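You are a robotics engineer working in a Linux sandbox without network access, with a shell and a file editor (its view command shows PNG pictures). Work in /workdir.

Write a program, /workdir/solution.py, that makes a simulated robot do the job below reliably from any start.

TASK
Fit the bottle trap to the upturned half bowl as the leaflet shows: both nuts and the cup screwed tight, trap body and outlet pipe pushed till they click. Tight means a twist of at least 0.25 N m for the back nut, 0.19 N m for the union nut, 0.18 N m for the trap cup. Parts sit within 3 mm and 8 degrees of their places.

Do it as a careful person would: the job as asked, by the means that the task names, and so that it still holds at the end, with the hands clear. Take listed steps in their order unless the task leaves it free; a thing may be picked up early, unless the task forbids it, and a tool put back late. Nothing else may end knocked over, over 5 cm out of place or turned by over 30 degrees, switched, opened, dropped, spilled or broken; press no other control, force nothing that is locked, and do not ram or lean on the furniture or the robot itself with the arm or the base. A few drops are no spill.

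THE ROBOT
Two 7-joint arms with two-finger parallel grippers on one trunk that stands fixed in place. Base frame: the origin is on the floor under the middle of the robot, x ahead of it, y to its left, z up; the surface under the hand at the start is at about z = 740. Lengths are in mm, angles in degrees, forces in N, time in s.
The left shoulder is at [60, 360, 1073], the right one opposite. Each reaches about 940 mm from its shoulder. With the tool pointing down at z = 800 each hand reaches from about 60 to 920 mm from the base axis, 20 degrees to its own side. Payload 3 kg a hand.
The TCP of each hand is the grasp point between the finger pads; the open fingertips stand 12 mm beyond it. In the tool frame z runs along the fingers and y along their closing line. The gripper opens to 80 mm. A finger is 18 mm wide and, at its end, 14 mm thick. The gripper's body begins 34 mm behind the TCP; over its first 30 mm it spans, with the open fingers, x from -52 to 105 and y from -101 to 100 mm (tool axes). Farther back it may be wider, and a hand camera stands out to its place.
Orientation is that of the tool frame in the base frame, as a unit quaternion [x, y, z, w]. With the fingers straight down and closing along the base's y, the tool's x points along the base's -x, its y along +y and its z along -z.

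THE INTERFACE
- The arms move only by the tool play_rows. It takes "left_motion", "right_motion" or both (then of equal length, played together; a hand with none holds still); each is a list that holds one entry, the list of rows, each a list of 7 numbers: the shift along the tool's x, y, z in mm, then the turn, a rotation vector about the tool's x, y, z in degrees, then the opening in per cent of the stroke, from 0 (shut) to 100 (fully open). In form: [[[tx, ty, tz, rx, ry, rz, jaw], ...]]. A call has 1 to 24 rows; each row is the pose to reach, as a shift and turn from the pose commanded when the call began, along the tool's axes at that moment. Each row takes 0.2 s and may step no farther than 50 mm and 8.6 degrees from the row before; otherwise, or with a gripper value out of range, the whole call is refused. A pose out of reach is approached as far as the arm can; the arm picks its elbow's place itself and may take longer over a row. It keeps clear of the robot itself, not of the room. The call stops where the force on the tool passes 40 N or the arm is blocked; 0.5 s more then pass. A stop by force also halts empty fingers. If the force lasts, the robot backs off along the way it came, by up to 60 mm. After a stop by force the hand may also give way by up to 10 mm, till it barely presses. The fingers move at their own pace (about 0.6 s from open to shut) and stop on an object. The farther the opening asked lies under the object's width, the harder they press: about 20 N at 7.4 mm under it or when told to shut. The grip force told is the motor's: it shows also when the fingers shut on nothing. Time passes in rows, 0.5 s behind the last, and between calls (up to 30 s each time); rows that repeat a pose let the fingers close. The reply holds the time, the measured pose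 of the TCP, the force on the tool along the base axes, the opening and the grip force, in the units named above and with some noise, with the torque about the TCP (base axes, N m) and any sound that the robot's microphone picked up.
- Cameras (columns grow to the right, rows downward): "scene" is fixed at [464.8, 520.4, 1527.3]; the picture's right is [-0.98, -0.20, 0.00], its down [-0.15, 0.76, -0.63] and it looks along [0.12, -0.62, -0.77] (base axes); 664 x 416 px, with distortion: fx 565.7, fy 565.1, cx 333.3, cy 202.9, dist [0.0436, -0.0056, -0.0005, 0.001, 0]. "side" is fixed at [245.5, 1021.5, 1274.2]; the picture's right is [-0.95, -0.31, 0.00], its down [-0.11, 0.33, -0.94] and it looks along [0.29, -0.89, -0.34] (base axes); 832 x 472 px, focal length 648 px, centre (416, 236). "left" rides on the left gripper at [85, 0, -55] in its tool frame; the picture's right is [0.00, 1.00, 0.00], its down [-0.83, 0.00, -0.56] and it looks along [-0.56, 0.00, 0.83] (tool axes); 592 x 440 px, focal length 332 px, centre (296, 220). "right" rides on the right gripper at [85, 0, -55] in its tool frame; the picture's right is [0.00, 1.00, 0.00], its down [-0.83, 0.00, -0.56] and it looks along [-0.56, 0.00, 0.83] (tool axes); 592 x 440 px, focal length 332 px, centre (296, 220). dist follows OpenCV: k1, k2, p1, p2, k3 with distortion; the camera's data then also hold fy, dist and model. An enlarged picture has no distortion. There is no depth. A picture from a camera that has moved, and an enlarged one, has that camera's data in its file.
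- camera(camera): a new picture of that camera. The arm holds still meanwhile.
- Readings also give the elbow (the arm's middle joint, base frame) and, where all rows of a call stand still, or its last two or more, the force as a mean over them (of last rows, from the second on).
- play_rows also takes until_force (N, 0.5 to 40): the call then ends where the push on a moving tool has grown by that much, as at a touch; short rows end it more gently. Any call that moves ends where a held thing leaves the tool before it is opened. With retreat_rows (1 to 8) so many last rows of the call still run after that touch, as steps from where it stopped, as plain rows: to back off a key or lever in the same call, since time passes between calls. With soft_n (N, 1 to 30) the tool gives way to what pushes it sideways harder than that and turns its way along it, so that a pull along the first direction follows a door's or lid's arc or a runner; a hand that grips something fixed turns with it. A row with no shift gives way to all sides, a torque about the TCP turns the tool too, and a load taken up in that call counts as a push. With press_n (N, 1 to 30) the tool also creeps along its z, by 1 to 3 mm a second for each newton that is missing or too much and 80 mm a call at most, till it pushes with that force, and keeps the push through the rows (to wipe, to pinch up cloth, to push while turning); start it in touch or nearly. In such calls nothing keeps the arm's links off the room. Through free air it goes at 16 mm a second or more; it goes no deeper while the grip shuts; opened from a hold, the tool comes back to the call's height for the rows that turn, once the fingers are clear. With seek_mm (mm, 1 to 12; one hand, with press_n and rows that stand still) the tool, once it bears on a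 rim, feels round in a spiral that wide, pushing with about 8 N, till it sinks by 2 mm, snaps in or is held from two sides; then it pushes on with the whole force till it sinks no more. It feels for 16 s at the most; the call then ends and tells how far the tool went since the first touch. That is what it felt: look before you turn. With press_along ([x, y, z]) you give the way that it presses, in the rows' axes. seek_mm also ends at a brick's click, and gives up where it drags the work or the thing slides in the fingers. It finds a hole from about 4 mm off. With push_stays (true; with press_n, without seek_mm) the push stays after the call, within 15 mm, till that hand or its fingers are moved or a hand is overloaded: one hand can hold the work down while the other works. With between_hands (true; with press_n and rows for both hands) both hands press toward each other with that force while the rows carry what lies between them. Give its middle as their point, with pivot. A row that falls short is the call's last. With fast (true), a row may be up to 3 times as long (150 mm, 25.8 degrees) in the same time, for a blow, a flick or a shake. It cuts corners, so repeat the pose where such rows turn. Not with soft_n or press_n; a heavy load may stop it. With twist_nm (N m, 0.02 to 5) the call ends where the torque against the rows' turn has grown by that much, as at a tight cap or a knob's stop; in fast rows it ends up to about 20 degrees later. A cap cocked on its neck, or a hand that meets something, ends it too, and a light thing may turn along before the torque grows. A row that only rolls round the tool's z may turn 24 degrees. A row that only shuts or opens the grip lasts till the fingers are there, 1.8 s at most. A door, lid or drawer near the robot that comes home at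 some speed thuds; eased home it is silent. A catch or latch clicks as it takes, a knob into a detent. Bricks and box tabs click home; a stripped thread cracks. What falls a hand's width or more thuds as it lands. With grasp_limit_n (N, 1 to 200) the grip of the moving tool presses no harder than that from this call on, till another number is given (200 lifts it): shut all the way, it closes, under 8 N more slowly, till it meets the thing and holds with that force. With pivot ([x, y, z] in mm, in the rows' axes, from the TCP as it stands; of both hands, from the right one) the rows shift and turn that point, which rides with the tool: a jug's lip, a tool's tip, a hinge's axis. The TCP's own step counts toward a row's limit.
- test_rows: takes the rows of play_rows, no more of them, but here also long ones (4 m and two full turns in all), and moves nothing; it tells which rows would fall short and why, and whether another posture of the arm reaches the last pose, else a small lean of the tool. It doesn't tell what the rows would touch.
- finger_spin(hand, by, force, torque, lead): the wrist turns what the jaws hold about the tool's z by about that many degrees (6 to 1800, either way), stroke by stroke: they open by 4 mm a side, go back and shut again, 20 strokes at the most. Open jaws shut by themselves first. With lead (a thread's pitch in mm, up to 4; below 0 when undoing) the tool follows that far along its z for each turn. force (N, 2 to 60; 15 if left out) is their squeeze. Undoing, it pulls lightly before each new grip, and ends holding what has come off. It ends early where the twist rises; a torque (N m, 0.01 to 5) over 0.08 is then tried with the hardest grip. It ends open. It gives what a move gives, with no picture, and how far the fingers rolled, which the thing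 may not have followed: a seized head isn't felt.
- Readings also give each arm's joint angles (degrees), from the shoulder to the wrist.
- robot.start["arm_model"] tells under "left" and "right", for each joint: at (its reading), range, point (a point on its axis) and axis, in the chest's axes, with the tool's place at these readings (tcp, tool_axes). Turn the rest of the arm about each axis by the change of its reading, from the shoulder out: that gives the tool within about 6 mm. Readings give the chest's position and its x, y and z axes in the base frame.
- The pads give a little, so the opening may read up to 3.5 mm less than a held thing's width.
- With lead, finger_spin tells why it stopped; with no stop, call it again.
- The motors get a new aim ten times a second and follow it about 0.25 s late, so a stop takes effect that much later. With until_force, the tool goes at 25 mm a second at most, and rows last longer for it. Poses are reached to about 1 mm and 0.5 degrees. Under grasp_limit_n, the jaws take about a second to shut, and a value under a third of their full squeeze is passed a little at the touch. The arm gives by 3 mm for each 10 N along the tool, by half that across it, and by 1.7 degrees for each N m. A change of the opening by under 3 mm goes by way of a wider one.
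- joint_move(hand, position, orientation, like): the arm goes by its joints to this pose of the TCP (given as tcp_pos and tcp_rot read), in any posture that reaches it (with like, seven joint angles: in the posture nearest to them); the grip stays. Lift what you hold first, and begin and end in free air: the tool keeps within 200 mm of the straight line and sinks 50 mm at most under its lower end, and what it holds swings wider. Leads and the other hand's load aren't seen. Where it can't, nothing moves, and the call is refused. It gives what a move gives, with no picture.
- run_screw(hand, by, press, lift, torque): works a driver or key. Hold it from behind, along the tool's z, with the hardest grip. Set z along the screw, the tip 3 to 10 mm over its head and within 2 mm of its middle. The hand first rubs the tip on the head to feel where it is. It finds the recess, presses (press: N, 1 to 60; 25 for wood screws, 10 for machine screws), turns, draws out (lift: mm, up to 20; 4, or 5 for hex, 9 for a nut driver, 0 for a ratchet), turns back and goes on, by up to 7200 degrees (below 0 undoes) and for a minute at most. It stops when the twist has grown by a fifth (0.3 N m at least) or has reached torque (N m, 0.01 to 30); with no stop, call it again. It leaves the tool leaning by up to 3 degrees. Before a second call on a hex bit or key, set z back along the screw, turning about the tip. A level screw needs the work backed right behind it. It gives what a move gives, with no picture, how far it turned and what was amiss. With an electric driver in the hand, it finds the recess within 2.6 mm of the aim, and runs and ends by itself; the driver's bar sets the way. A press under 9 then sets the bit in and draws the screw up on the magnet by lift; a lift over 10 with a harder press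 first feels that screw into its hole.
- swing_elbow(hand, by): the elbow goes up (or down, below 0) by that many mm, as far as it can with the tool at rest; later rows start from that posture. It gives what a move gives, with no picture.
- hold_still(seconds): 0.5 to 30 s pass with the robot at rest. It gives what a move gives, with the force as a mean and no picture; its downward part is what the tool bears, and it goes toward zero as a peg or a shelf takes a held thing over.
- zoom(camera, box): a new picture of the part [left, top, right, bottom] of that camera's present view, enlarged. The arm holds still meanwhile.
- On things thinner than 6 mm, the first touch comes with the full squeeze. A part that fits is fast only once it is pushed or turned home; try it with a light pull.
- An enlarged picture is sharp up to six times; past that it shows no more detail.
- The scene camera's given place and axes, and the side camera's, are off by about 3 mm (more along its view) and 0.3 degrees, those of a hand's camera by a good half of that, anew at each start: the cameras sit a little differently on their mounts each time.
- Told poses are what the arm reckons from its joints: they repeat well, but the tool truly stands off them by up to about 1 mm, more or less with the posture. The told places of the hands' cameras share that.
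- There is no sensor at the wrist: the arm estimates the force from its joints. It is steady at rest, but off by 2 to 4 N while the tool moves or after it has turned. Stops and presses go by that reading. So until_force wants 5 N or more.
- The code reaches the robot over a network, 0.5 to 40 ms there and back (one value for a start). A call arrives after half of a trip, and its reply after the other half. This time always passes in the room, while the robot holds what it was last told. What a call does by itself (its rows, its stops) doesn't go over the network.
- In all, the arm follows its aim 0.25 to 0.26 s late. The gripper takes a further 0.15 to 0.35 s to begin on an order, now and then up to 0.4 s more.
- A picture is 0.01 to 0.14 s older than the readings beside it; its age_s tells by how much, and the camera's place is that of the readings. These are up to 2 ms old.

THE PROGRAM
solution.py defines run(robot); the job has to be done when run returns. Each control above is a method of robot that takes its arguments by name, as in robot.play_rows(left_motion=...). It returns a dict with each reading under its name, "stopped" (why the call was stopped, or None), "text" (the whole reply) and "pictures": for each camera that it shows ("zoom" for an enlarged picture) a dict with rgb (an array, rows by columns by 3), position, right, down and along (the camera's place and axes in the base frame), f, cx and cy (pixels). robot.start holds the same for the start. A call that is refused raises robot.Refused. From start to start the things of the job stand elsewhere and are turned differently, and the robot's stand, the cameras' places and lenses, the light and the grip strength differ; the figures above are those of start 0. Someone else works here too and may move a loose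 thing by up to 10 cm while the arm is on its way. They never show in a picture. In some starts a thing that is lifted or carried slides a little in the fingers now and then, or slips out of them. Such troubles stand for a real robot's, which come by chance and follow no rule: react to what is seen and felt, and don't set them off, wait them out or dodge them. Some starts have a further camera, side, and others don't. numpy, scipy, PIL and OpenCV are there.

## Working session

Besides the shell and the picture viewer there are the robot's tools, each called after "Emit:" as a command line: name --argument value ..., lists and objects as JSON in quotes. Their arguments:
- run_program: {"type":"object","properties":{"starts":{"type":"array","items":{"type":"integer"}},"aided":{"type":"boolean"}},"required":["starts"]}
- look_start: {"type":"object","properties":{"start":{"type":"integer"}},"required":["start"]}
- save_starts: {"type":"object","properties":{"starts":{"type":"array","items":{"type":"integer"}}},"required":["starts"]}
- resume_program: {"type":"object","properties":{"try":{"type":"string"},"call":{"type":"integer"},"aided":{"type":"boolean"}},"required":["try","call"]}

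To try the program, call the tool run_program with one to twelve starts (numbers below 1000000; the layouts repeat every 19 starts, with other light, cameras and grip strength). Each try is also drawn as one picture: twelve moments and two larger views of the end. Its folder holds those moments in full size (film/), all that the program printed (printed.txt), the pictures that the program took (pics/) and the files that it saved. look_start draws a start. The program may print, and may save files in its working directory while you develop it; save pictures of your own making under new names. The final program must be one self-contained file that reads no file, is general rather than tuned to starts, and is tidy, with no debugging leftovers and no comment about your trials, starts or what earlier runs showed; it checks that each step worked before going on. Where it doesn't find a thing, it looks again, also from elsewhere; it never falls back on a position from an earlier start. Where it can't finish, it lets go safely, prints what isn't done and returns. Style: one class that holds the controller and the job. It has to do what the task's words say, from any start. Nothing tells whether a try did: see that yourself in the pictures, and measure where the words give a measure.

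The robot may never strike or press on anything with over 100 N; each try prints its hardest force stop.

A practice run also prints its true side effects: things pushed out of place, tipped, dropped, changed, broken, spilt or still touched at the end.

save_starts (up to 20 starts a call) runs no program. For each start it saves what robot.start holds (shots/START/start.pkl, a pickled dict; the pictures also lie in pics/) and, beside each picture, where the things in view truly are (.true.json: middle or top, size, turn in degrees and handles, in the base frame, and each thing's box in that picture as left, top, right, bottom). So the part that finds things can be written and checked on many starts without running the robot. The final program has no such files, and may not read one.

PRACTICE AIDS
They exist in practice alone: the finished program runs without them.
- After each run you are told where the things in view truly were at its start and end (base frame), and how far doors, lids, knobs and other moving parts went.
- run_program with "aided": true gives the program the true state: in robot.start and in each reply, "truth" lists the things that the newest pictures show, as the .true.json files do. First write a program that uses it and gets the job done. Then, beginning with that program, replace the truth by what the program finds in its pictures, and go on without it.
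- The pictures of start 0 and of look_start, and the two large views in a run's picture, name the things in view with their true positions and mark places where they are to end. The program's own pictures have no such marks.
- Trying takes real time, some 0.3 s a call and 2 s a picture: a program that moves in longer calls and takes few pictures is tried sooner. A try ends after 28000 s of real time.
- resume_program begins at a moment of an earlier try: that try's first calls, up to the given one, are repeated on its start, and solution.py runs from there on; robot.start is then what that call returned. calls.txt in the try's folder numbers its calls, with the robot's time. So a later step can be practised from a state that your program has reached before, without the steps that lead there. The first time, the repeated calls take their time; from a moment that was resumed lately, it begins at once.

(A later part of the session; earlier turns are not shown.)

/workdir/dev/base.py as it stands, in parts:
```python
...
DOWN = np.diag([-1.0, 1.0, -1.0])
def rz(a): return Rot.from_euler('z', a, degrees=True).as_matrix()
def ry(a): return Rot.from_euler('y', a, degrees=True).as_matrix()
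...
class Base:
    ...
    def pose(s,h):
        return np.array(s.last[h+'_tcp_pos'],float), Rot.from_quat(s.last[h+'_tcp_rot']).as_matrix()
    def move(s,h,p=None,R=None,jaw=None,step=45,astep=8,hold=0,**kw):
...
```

View /workdir/dev/v.png

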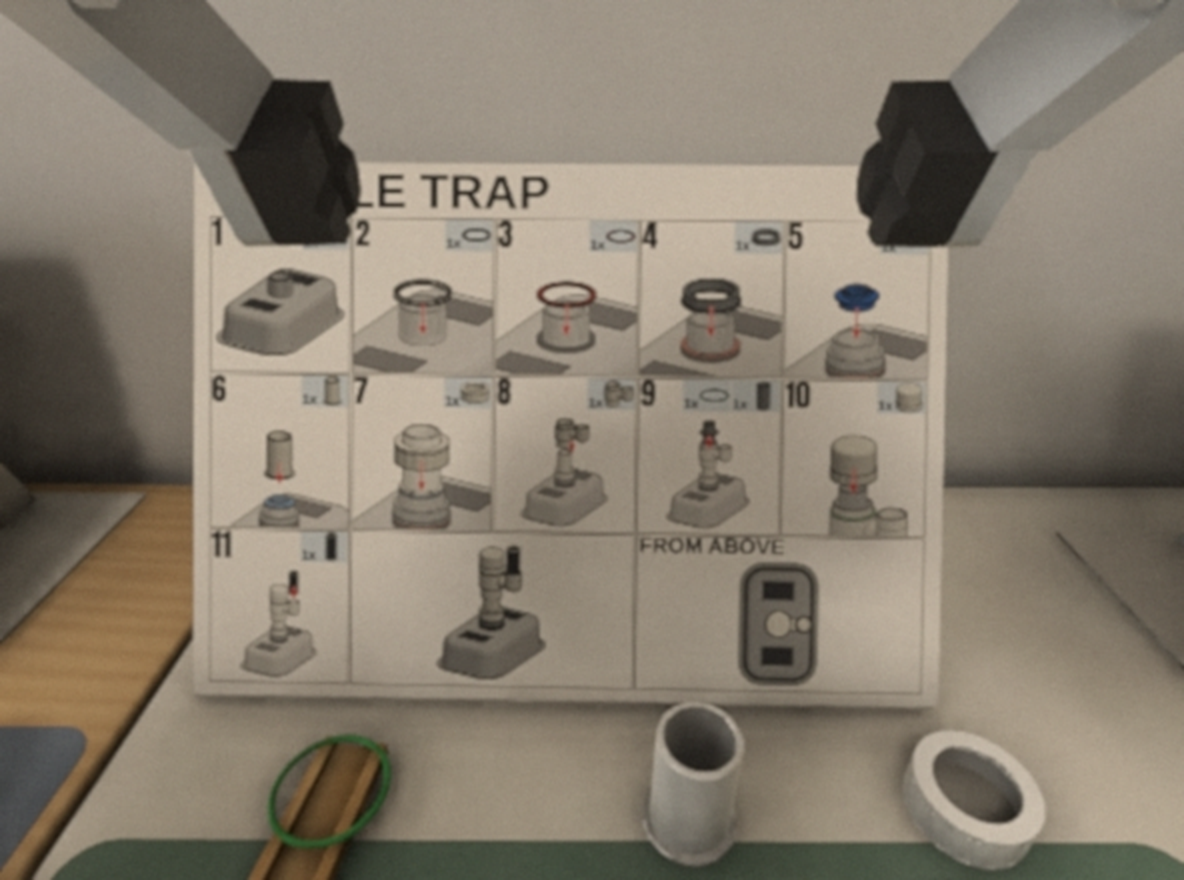

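```bash
cd /workdir; cat dev/base.py > solution.py; cat >> solution.py <<'E'
from PIL import Image
def proj(c,P):
    d=np.array(P,float)-c['position']; z=d@c['along']
    return np.array([c['cx']+c['f']*(d@c['right'])/z, c['cy']+c['f']*(d@c['down'])/z]), z
def run(robot):
    b=Base(robot)
    T={t['name']:t for t in robot.start['truth']}
    r=b.move('right',[600,-400,1100],DOWN,jaw=100)
    r=b.move('left',[650,-50,1150],ry(-10)@DOWN,jaw=100)
    r=b.move('left',[720,-50,1070],ry(-25)@DOWN,jaw=100)
    r=robot.camera(camera='left')
    c=r['pictures']['left']
    for j,v in enumerate([245,165,85]):
        for i,u in enumerate([370,245,120]):
            r=robot.zoom(camera='left',box=[u,v-22,u+130,v+78])
            Image.fromarray(r['pictures']['zoom']['rgb']).rotate(180).save(f'leaf_{j}{i}.png')
    r=b.move('left',[570,300,1150],DOWN,jaw=100)
    for n,t in T.items():
        if n not in ['upturned half bowl','rubber washer','fibre washer','cup seal','back nut','flanged seal','flanged tailpiece','union nut','trap body','dip tube','trap cup','outlet pipe']: continue
        P=np.array(t['centre'])
        if 'bowl' in n: P[2]=830
        for k,(dx,dz) in enumerate([(85,130),(-60,130)]):
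            h='right'
            b.move(h,[P[0]+dx,P[1],max(P[2]+dz,930)],DOWN)
            c=robot.camera(camera=h)['pictures'][h] if k<0 else None
            p,R=b.pose(h)
            c=dict(position=p+R@[85,0,-55],right=R@[0,1,0],down=R@[-.8272,0,-.5619],along=R@[-.5619,0,.8272],f=332.3,cx=296,cy=220)
            uv,z=proj(c,P); w=332.3*70/z
            box=[max(0,uv[0]-w*1.345),max(0,uv[1]-w),uv[0]+w*1.345,uv[1]+w]
            try:
                r=robot.zoom(camera=h,box=[int(x) for x in box])
                Image.fromarray(r['pictures']['zoom']['rgb']).rotate(180).save(f"part_{n.replace(' ','_')}_{k}.png")
            except robot.Refused as e: print(n,e,box)
E
```

```text
(no output)
```

Emit:
run_program --starts '[0]' --aided true

```text
start 0: the program ran to its end; ended at 60 s after 62 calls; force stops 0; side effects: none; picture: runs/004_start0/film.png
truly, at the start (base frame, mm): upturned half bowl middle [602.0, -73.0, 793.0], turned -88.0 degrees; rubber washer middle [631.0, 103.0, 751.0], turned -98.0 degrees; fibre washer middle [720.0, 91.0, 750.0], turned -98.0 degrees; flanged seal middle [521.0, 73.0, 748.0], turned -90.0 degrees; flanged tailpiece middle [801.0, -96.0, 771.0], turned 15.0 degrees; dip tube middle [421.0, -309.0, 774.0], turned -123.0 degrees; cup seal middle [809.0, 79.0, 751.0], turned -98.0 degrees; back nut middle [530.0, 151.0, 747.0], turned -100.0 degrees; union nut middle [806.0, -232.0, 751.0], turned -10.0 degrees; trap body middle [616.0, -279.0, 777.0], turned -85.0 degrees; trap cup middle [523.0, -264.0, 764.0], turned -5.0 degrees; outlet pipe middle [426.0, -233.0, 777.0], turned -80.0 degrees; sump seal middle [555.0, -405.0, 751.0], turned -90.0 degrees; flat screen middle [695.0, -405.0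, 750.0], turned -90.0 degrees; seal rest middle [555.0, -405.0, 744.0], turned -90.0 degrees; blue filter cartridge middle [595.0, 262.0, 782.0], turned -90.0 degrees
truly, at the end (base frame, mm): upturned half bowl middle [602.0, -73.0, 793.0], turned -88.0 degrees; rubber washer middle [631.0, 103.0, 751.0], turned -98.0 degrees; fibre washer middle [720.0, 91.0, 750.0], turned -98.0 degrees; flanged seal middle [521.0, 73.0, 748.0], turned -90.0 degrees; flanged tailpiece middle [801.0, -96.0, 771.0], turned 15.0 degrees; dip tube middle [421.0, -309.0, 774.0], turned -123.0 degrees; cup seal middle [809.0, 79.0, 751.0], turned -98.0 degrees; back nut middle [530.0, 151.0, 747.0], turned -100.0 degrees; union nut middle [806.0, -232.0, 751.0], turned -10.0 degrees; trap body middle [616.0, -279.0, 777.0], turned -85.0 degrees; trap cup middle [523.0, -264.0, 764.0], turned -5.0 degrees; outlet pipe middle [426.0, -233.0, 777.0], turned -80.0 degrees; fine filter middle [457.0, -405.0, 769.0], turned -90.0 degrees; sump seal middle [555.0, -405.0, 751.0], turned -90.0 degrees; seal rest middle [555.0, -405.0, 744.0], turned -90.0 degrees; blue nozzle middle [537.0, -515.0, 747.0], turned -90.0 degrees
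```

```bash
cd /workdir; cat > dev/mont.py <<'E'
import sys
from PIL import Image, ImageDraw
def mont(files,cols,out,scale=1.0,label=True):
    ims=[Image.open(f).convert('RGB') if isinstance(f,str) else f for f in files]
    w=int(max(i.width for i in ims)*scale); h=int(max(i.height for i in ims)*scale)
    rows=(len(ims)+cols-1)//cols
    M=Image.new('RGB',(w*cols,h*rows))
    for k,(i,f) in enumerate(zip(ims,files)):
        i=i.resize((int(i.width*scale),int(i.height*scale)),Image.LANCZOS)
        if label and isinstance(f,str): ImageDraw.Draw(i).text((3,3),'/'.join(f.split('/')[-3:]).replace('/pics','')[-40:],fill=(255,255,0))
        M.paste(i,((k%cols)*w,(k//cols)*h))
    M.save(out)
if __name__=='__main__':
    mont(sys.argv[4:],int(sys.argv[2]),sys.argv[1],float(sys.argv[3]))
E
ls runs/004_start0; python3 dev/mont.py dev/v.png 3 1 runs/004_start0/leaf_*.png;  python3 dev/mont.py dev/v2.png 4 0.75 $(ls runs/004_start0/part_*.png | head -12); python3 dev/mont.py dev/v3.png 4 0.75 $(ls runs/004_start0/part_*.png | tail -n +13)
```

```text
calls.txt
film
film.png
leaf_00.png
leaf_01.png
leaf_02.png
leaf_10.png
leaf_11.png
leaf_12.png
leaf_20.png
leaf_21.png
leaf_22.png
part_back_nut_0.png
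part_back_nut_1.png
part_cup_seal_0.png
part_cup_seal_1.png
part_dip_tube_0.png
part_dip_tube_1.png
part_fibre_washer_0.png
part_fibre_washer_1.png
part_flanged_seal_0.png
part_flanged_seal_1.png
part_flanged_tailpiece_0.png
part_flanged_tailpiece_1.png
part_outlet_pipe_0.png
part_outlet_pipe_1.png
part_rubber_washer_0.png
part_rubber_washer_1.png
part_trap_body_0.png
part_trap_body_1.png
part_trap_cup_0.png
part_trap_cup_1.png
part_union_nut_0.png
part_union_nut_1.png
part_upturned_half_bowl_0.png
part_upturned_half_bowl_1.png
pics
printed.txt
solution.py
```

View /workdir/dev/v.png

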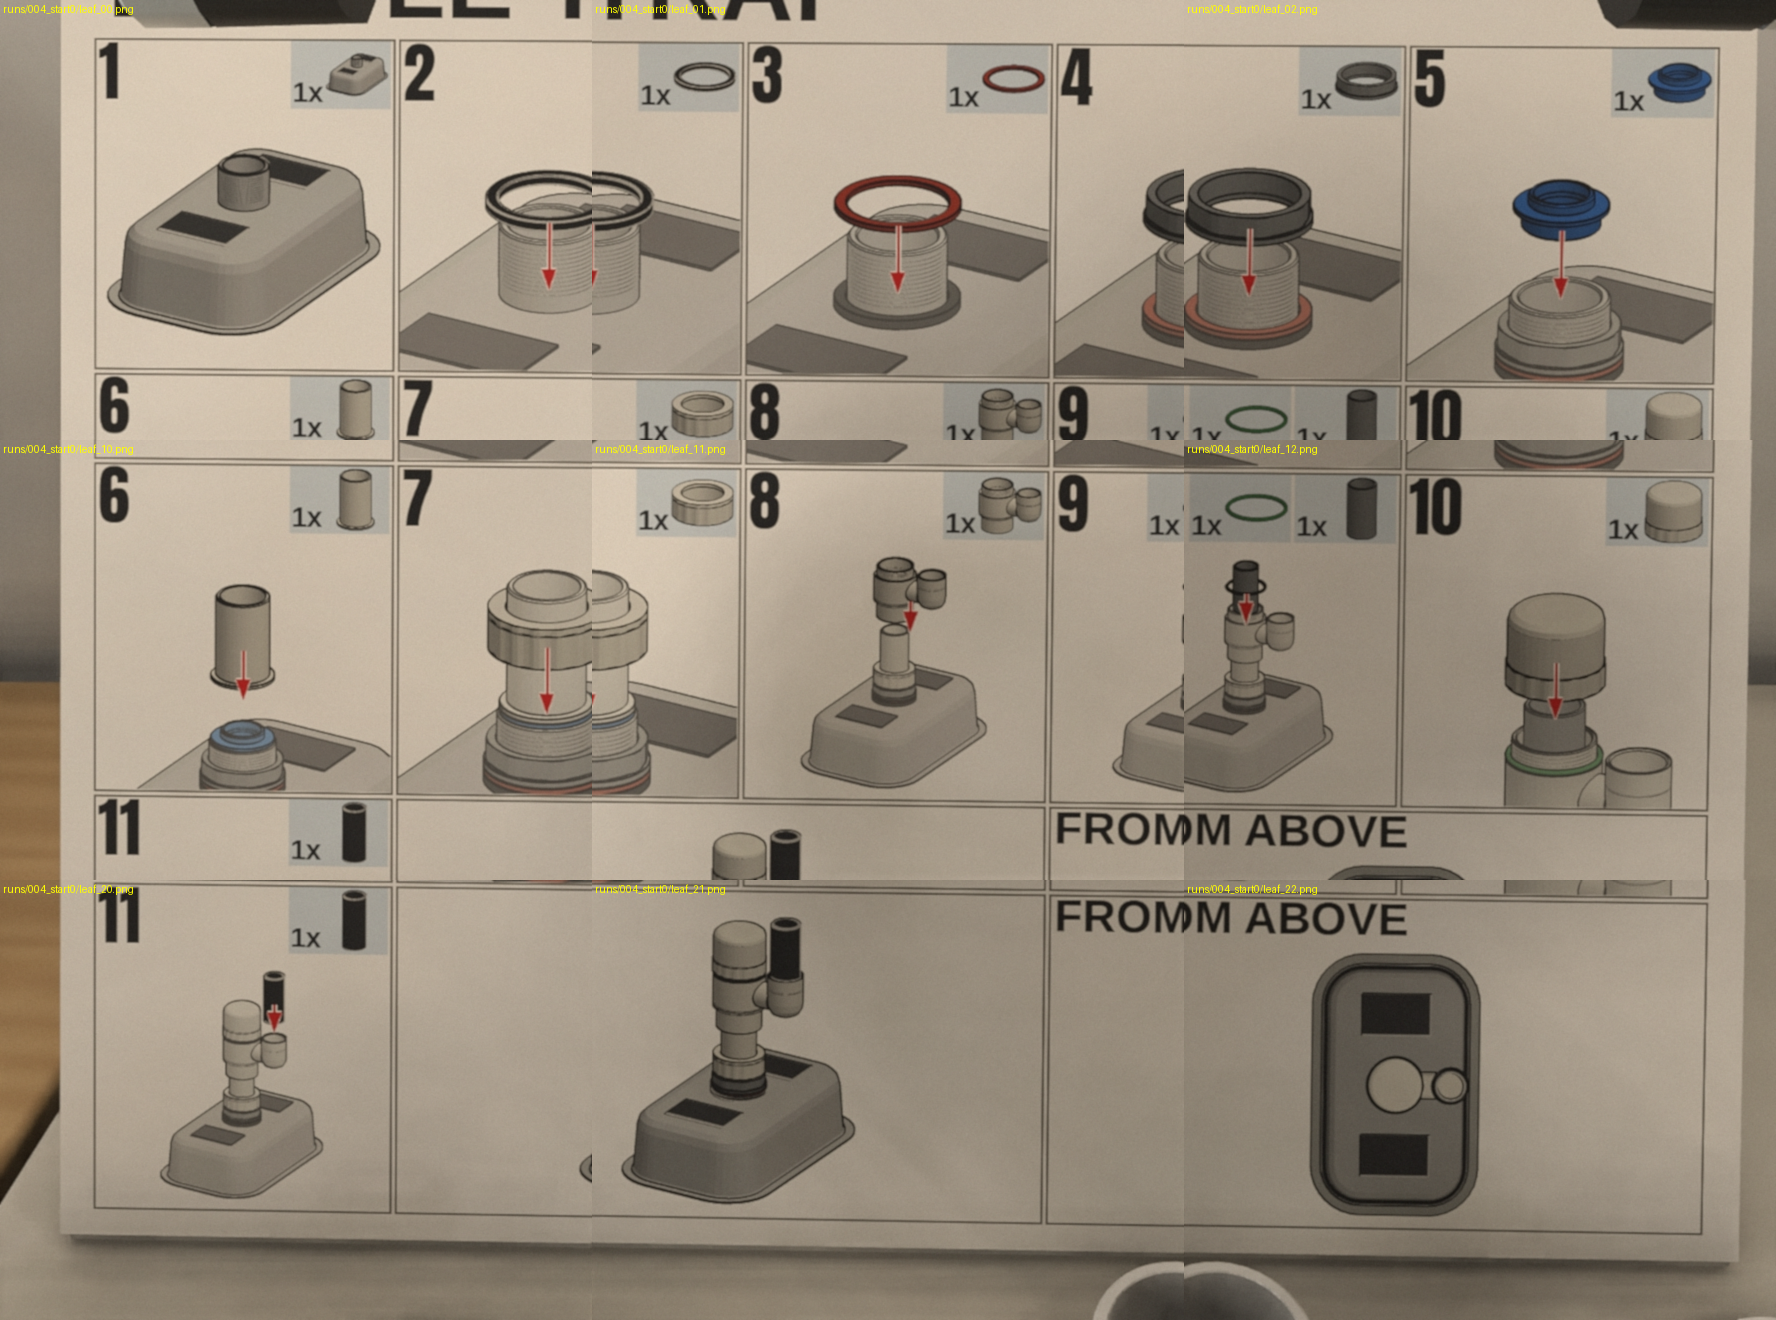

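View /workdir/dev/v2.png

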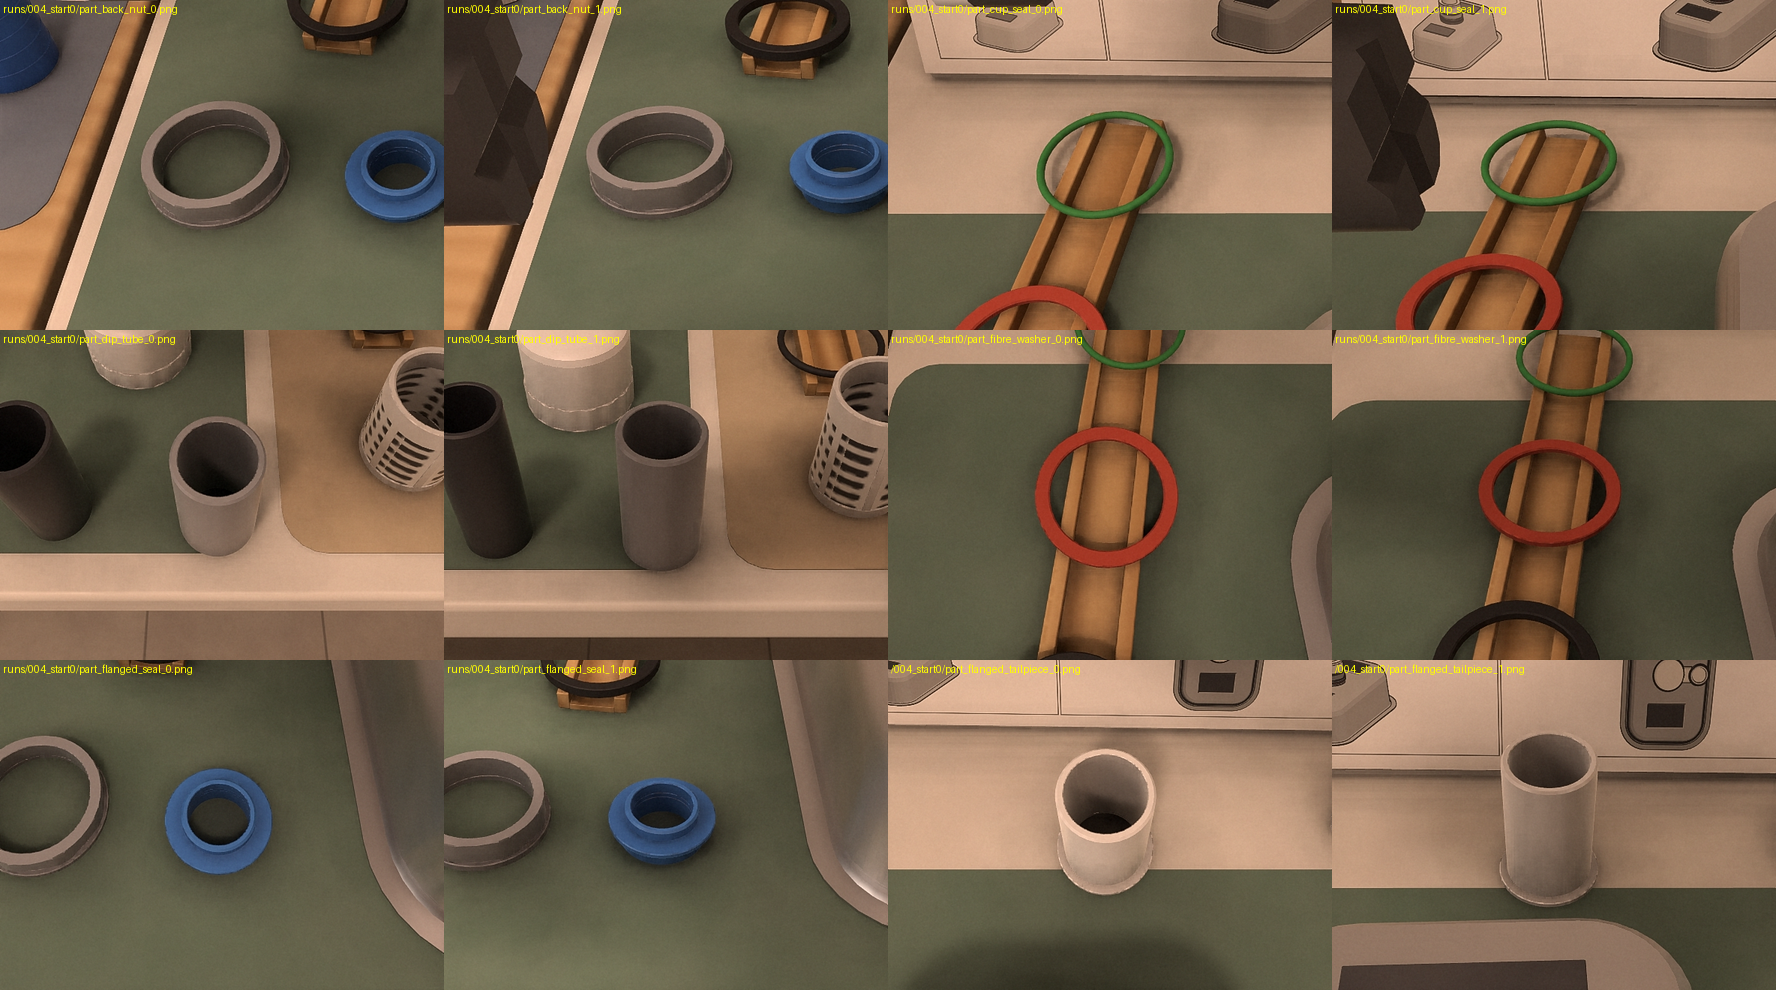

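View /workdir/dev/v3.png

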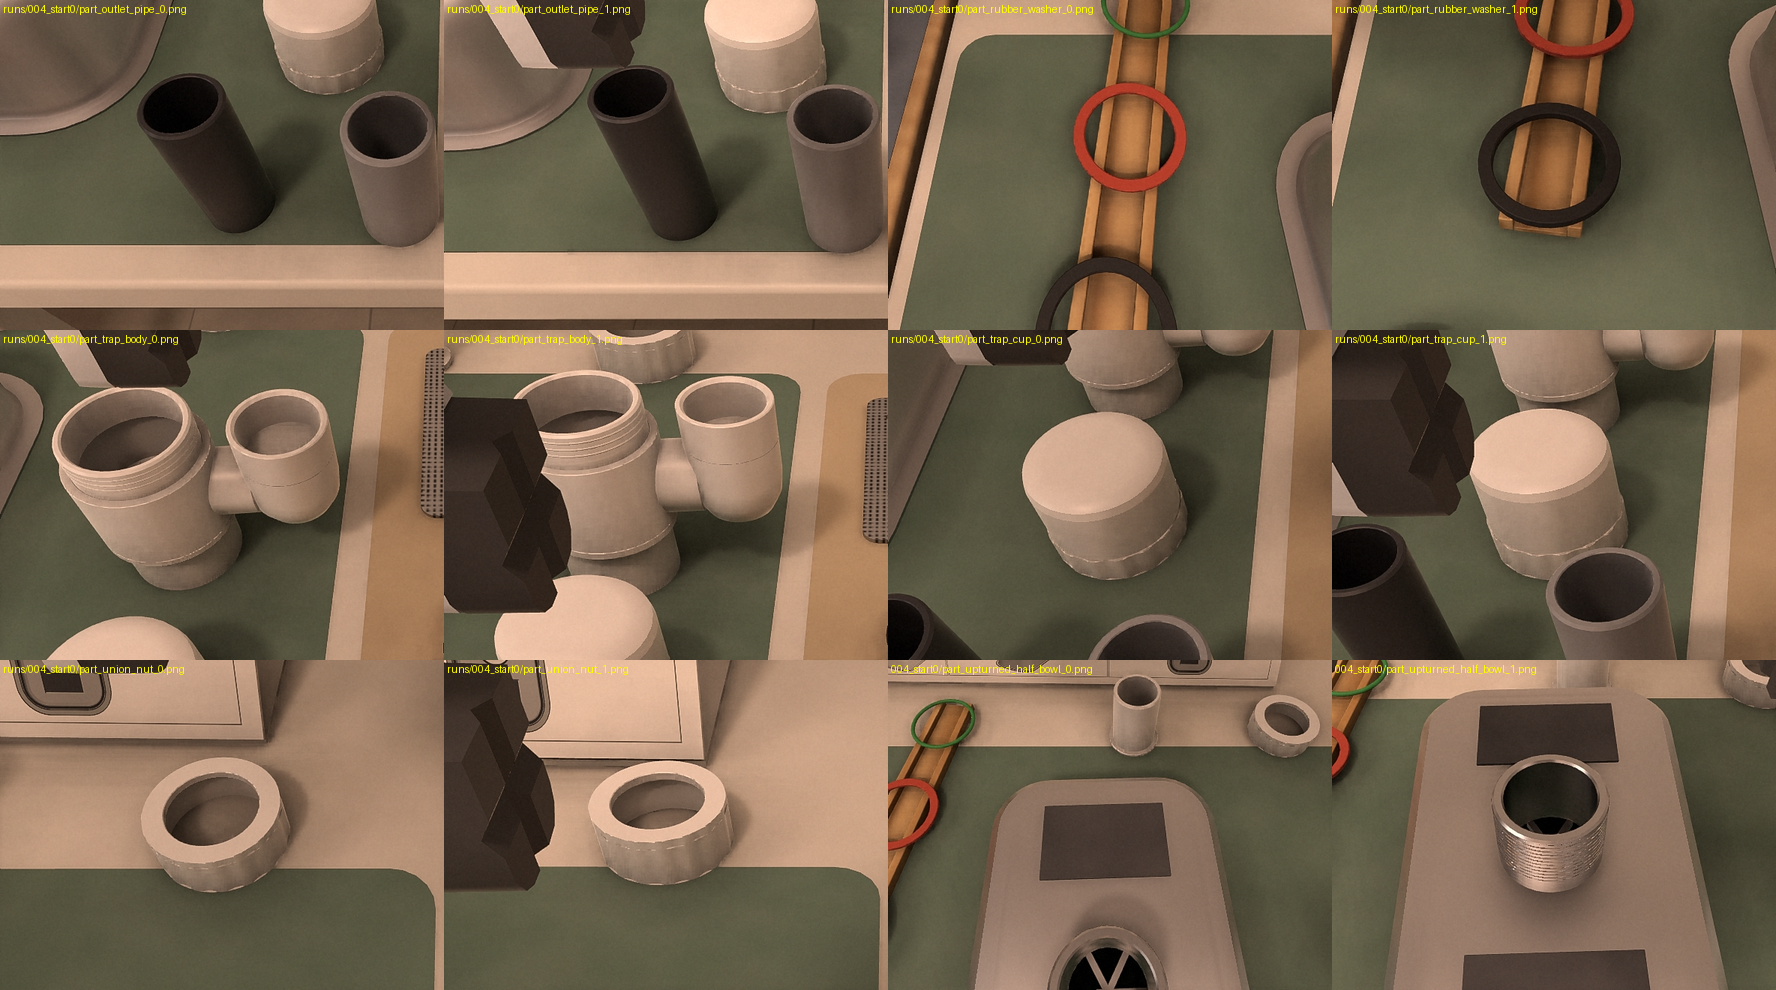

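```bash
cd /workdir; python3 dev/mont.py dev/v.png 4 0.7 $(for i in $(seq 0 18); do echo shots/$i/pics/000_scene.png; done);  python3 dev/mont.py dev/v2.png 4 0.75 $(for i in $(seq 1 16); do echo shots/$i/pics/000_right.png; done)
```

```text
(no output)
```

View /workdir/dev/v.png

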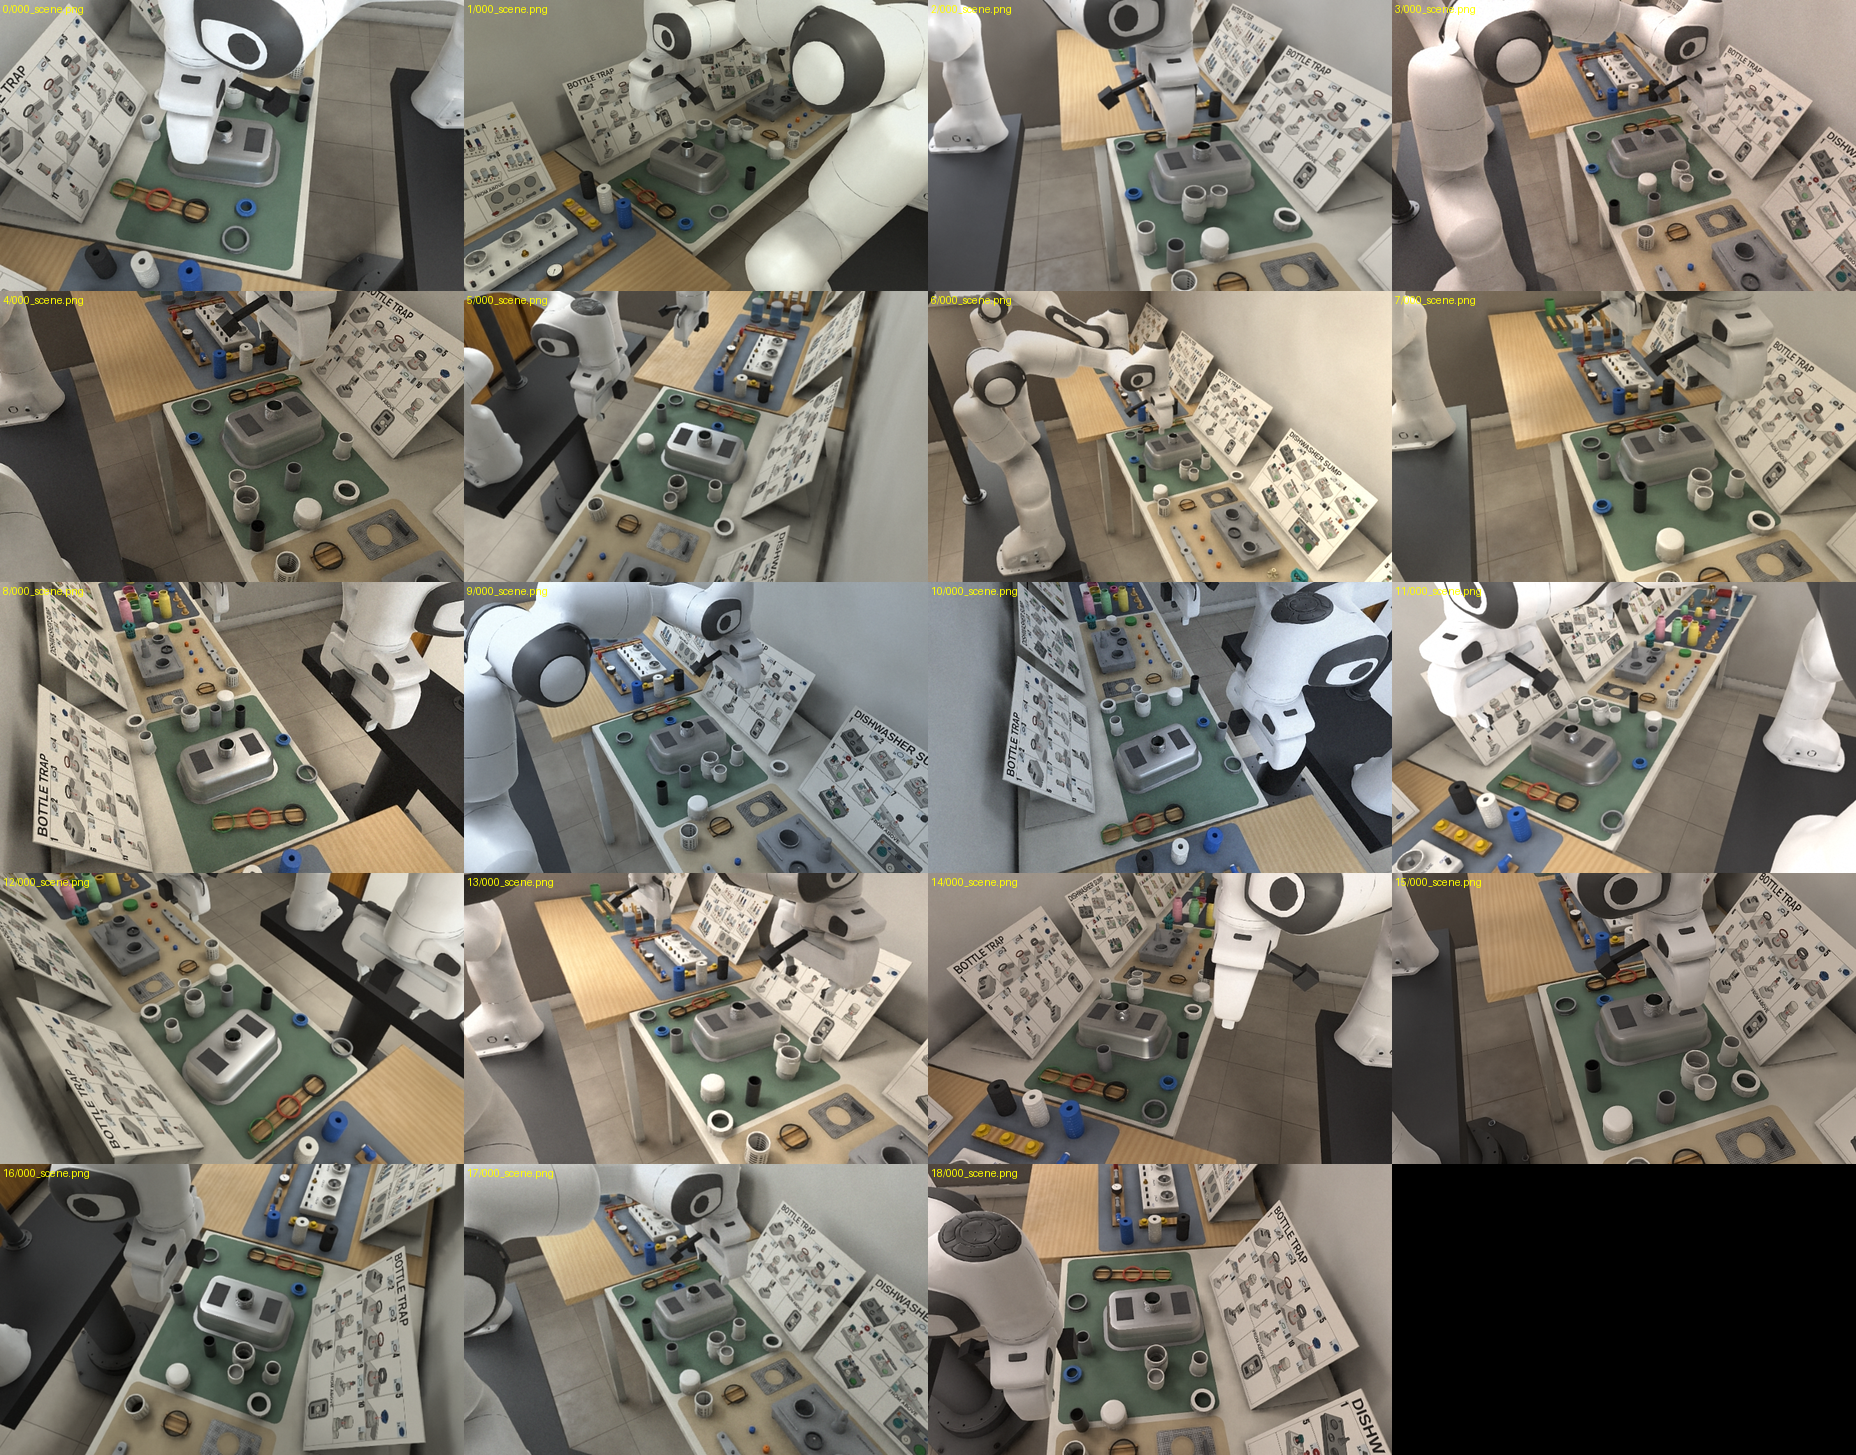

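View /workdir/dev/v2.png

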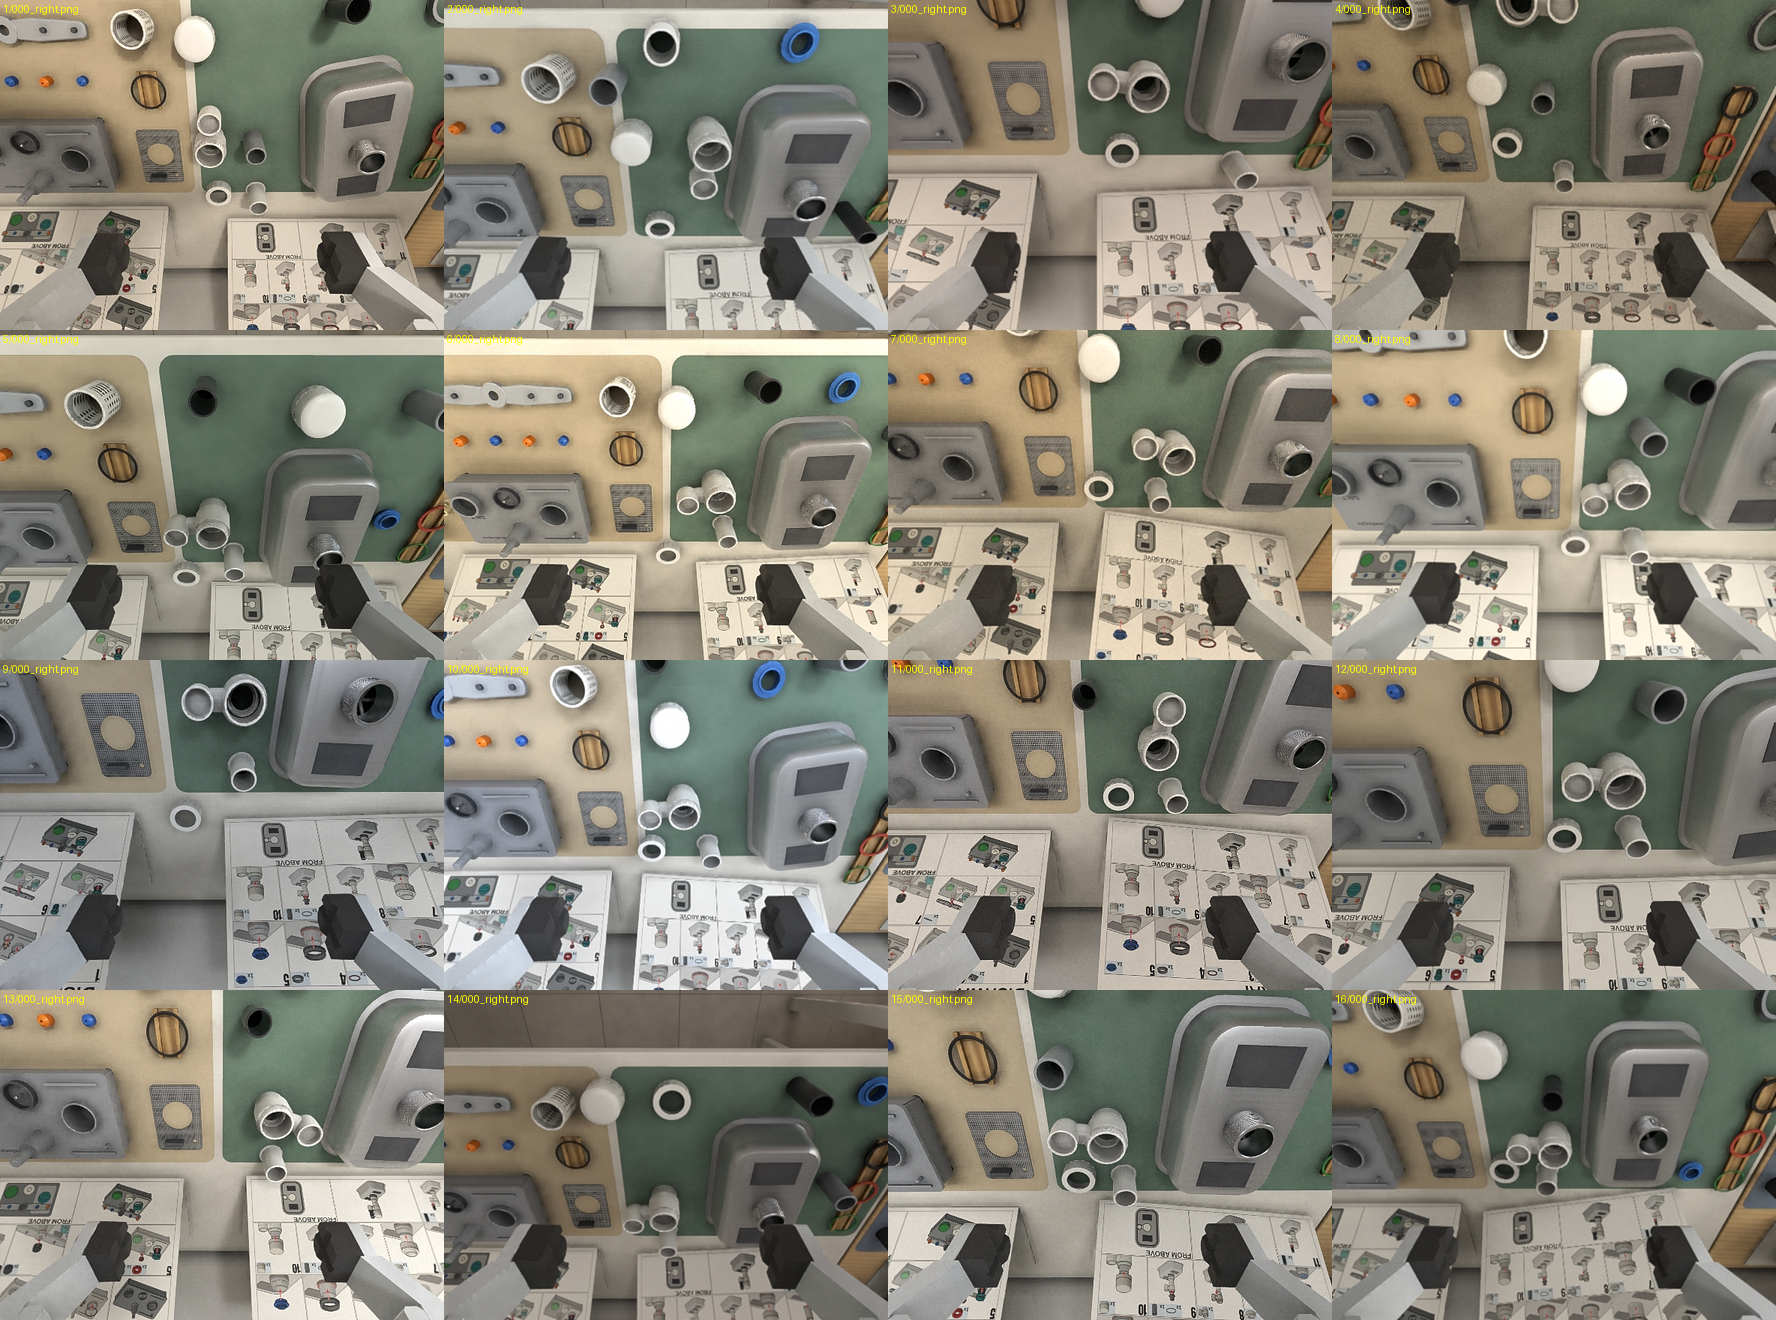

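```bash
cd /workdir; cat dev/base.py > solution.py; cat >> solution.py <<'E'
import pickle
def proj(c,P):
    d=np.array(P,float)-c['position']; z=d@c['along']
    return np.array([c['cx']+c['f']*(d@c['right'])/z, c['cy']+c['f']*(d@c['down'])/z]), z
def zoom_at(robot,b,cam,P,half):
    if cam in('left','right'):
        p,R=b.pose(cam)
        c=dict(position=p+R@[85,0,-55],right=R@[0,1,0],down=R@[-.8272,0,-.5619],along=R@[-.5619,0,.8272],f=332.3,cx=296,cy=220); W,H=592,440
    else:
        c=robot.start['pictures'][cam]; H,W=c['rgb'].shape[:2]
    uv,z=proj(c,P); w=c['f']*half/z; a=W/H
    u=np.clip(uv[0],w*a,W-w*a); v=np.clip(uv[1],w,H-w)
    return robot.zoom(camera=cam,box=[int(u-w*a),int(v-w),int(u+w*a),int(v+w)])['pictures']['zoom']
def run(robot):
    b=Base(robot); out={}
    T={t['name']:t for t in robot.start['truth']}
    b.move('right',[500,-450,1100],DOWN,jaw=100)
    P=np.array([500,230,1150.])
    for yaw in (18,-72):
        b.move('left',P,rz(yaw)@DOWN,jaw=100,hold=2)
        out[f'hand{yaw}']=(zoom_at(robot,b,'side',P+[0,0,70],110),b.pose('left'))
        out[f'fing{yaw}']=(zoom_at(robot,b,'side',P+[0,0,20],50),b.pose('left'))
    b.move('left',P,rz(-72)@DOWN,jaw=0,hold=6)
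    out[f'fingshut']=(zoom_at(robot,b,'side',P+[0,0,20],50),b.pose('left'))
    b.move('left',P,DOWN,jaw=100)
    for n in ['rubber washer','fibre washer','cup seal','back nut','flanged seal','flanged tailpiece','union nut','trap body','dip tube','trap cup','outlet pipe','upturned half bowl']:
        t=T[n]; P=np.array(t['centre']); P[2]=t['foot_top_z'][1]
        h='left' if P[1]>0 else 'right'
        if h=='right' and b.p['left'][1]<300: b.move('left',[450,350,1100],DOWN)
        b.move(h,[b.p[h][0],b.p[h][1],950],b.R[h])
        # camera straight above
        R=ry(25)@DOWN
        cam=P+[0,0,190]
        if P[0]>700:
            R=ry(-0)@DOWN; cam=P+[-90,0,190]
        b.move(h,cam-R@[85,0,-55],R,hold=2)
        out[n+' top']=(zoom_at(robot,b,h,P,36 if 'body' not in n else 55),b.pose(h))
        if 'bowl' not in n: P[2]=t['centre'][2]
        else: P[2]=830
        R=ry(-15)@DOWN; cam=P+[-170,0,150]
        b.move(h,cam-R@[85,0,-55],R,hold=2)
        out[n+' obl']=(zoom_at(robot,b,h,P,42 if 'body' not in n else 58),b.pose(h))
    pickle.dump((out,T),open('prof.pkl','wb'))
E
```

```text
(no output)
```

Emit:
run_program --starts '[0]' --aided true

```text
start 0: the program ran to its end; ended at 78 s after 71 calls; force stops 0; side effects: none; picture: runs/005_start0/film.png
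truly, at the start (base frame, mm): upturned half bowl middle [602.0, -73.0, 793.0], turned -88.0 degrees; rubber washer middle [631.0, 103.0, 751.0], turned -98.0 degrees; fibre washer middle [720.0, 91.0, 750.0], turned -98.0 degrees; flanged seal middle [521.0, 73.0, 748.0], turned -90.0 degrees; flanged tailpiece middle [801.0, -96.0, 771.0], turned 15.0 degrees; dip tube middle [421.0, -309.0, 774.0], turned -123.0 degrees; cup seal middle [809.0, 79.0, 751.0], turned -98.0 degrees; back nut middle [530.0, 151.0, 747.0], turned -100.0 degrees; union nut middle [806.0, -232.0, 751.0], turned -10.0 degrees; trap body middle [616.0, -279.0, 777.0], turned -85.0 degrees; trap cup middle [523.0, -264.0, 764.0], turned -5.0 degrees; outlet pipe middle [426.0, -233.0, 777.0], turned -80.0 degrees; sump seal middle [555.0, -405.0, 751.0], turned -90.0 degrees; flat screen middle [695.0, -405.0, 750.0], turned -90.0 degrees; seal rest middle [555.0, -405.0, 744.0], turned -90.0 degrees; blue filter cartridge middle [595.0, 262.0, 782.0], turned -90.0 degrees
truly, at the end (base frame, mm): upturned half bowl middle [602.0, -73.0, 793.0], turned -88.0 degrees; rubber washer middle [631.0, 103.0, 751.0], turned -98.0 degrees; fibre washer middle [720.0, 91.0, 750.0], turned -98.0 degrees; flanged seal middle [521.0, 73.0, 748.0], turned -90.0 degrees; flanged tailpiece middle [801.0, -96.0, 771.0], turned 15.0 degrees; dip tube middle [421.0, -309.0, 774.0], turned -123.0 degrees; cup seal middle [809.0, 79.0, 751.0], turned -98.0 degrees; back nut middle [530.0, 151.0, 747.0], turned -100.0 degrees; union nut middle [806.0, -232.0, 751.0], turned -10.0 degrees; trap body middle [616.0, -279.0, 777.0], turned -85.0 degrees; trap cup middle [523.0, -264.0, 764.0], turned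 -5.0 degrees; outlet pipe middle [426.0, -233.0, 777.0], turned -80.0 degrees; washer rest middle [720.0, 91.0, 744.0], turned -98.0 degrees; outlet elbow middle [570.0, 343.0, 763.0], turned -90.0 degrees; blue filter cartridge middle [595.0, 262.0, 782.0], turned -90.0 degrees; bridge link middle [570.0, 416.0, 763.0], turned -90.0 degrees
```

```bash
cd /workdir; cat > dev/p1.py <<'E'
import pickle,sys; sys.path.insert(0,'dev')
from mont import mont
from PIL import Image
out,T=pickle.load(open('runs/005_start0/prof.pkl','rb'))
print(list(out))
mont([Image.fromarray(out[k][0]['rgb']) for k in list(out)[:5]],2,'dev/v.png')
mont([Image.fromarray(out[k][0]['rgb']).rotate(180) for k in list(out)[5:17]],4,'dev/v2.png',0.8)
mont([Image.fromarray(out[k][0]['rgb']).rotate(180) for k in list(out)[17:]],4,'dev/v3.png',0.8)
E
python3 dev/p1.py
```

```text
['hand18', 'fing18', 'hand-72', 'fing-72', 'fingshut', 'rubber washer top', 'rubber washer obl', 'fibre washer top', 'fibre washer obl', 'cup seal top', 'cup seal obl', 'back nut top', 'back nut obl', 'flanged seal top', 'flanged seal obl', 'flanged tailpiece top', 'flanged tailpiece obl', 'union nut top', 'union nut obl', 'trap body top', 'trap body obl', 'dip tube top', 'dip tube obl', 'trap cup top', 'trap cup obl', 'outlet pipe top', 'outlet pipe obl', 'upturned half bowl top', 'upturned half bowl obl']
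```

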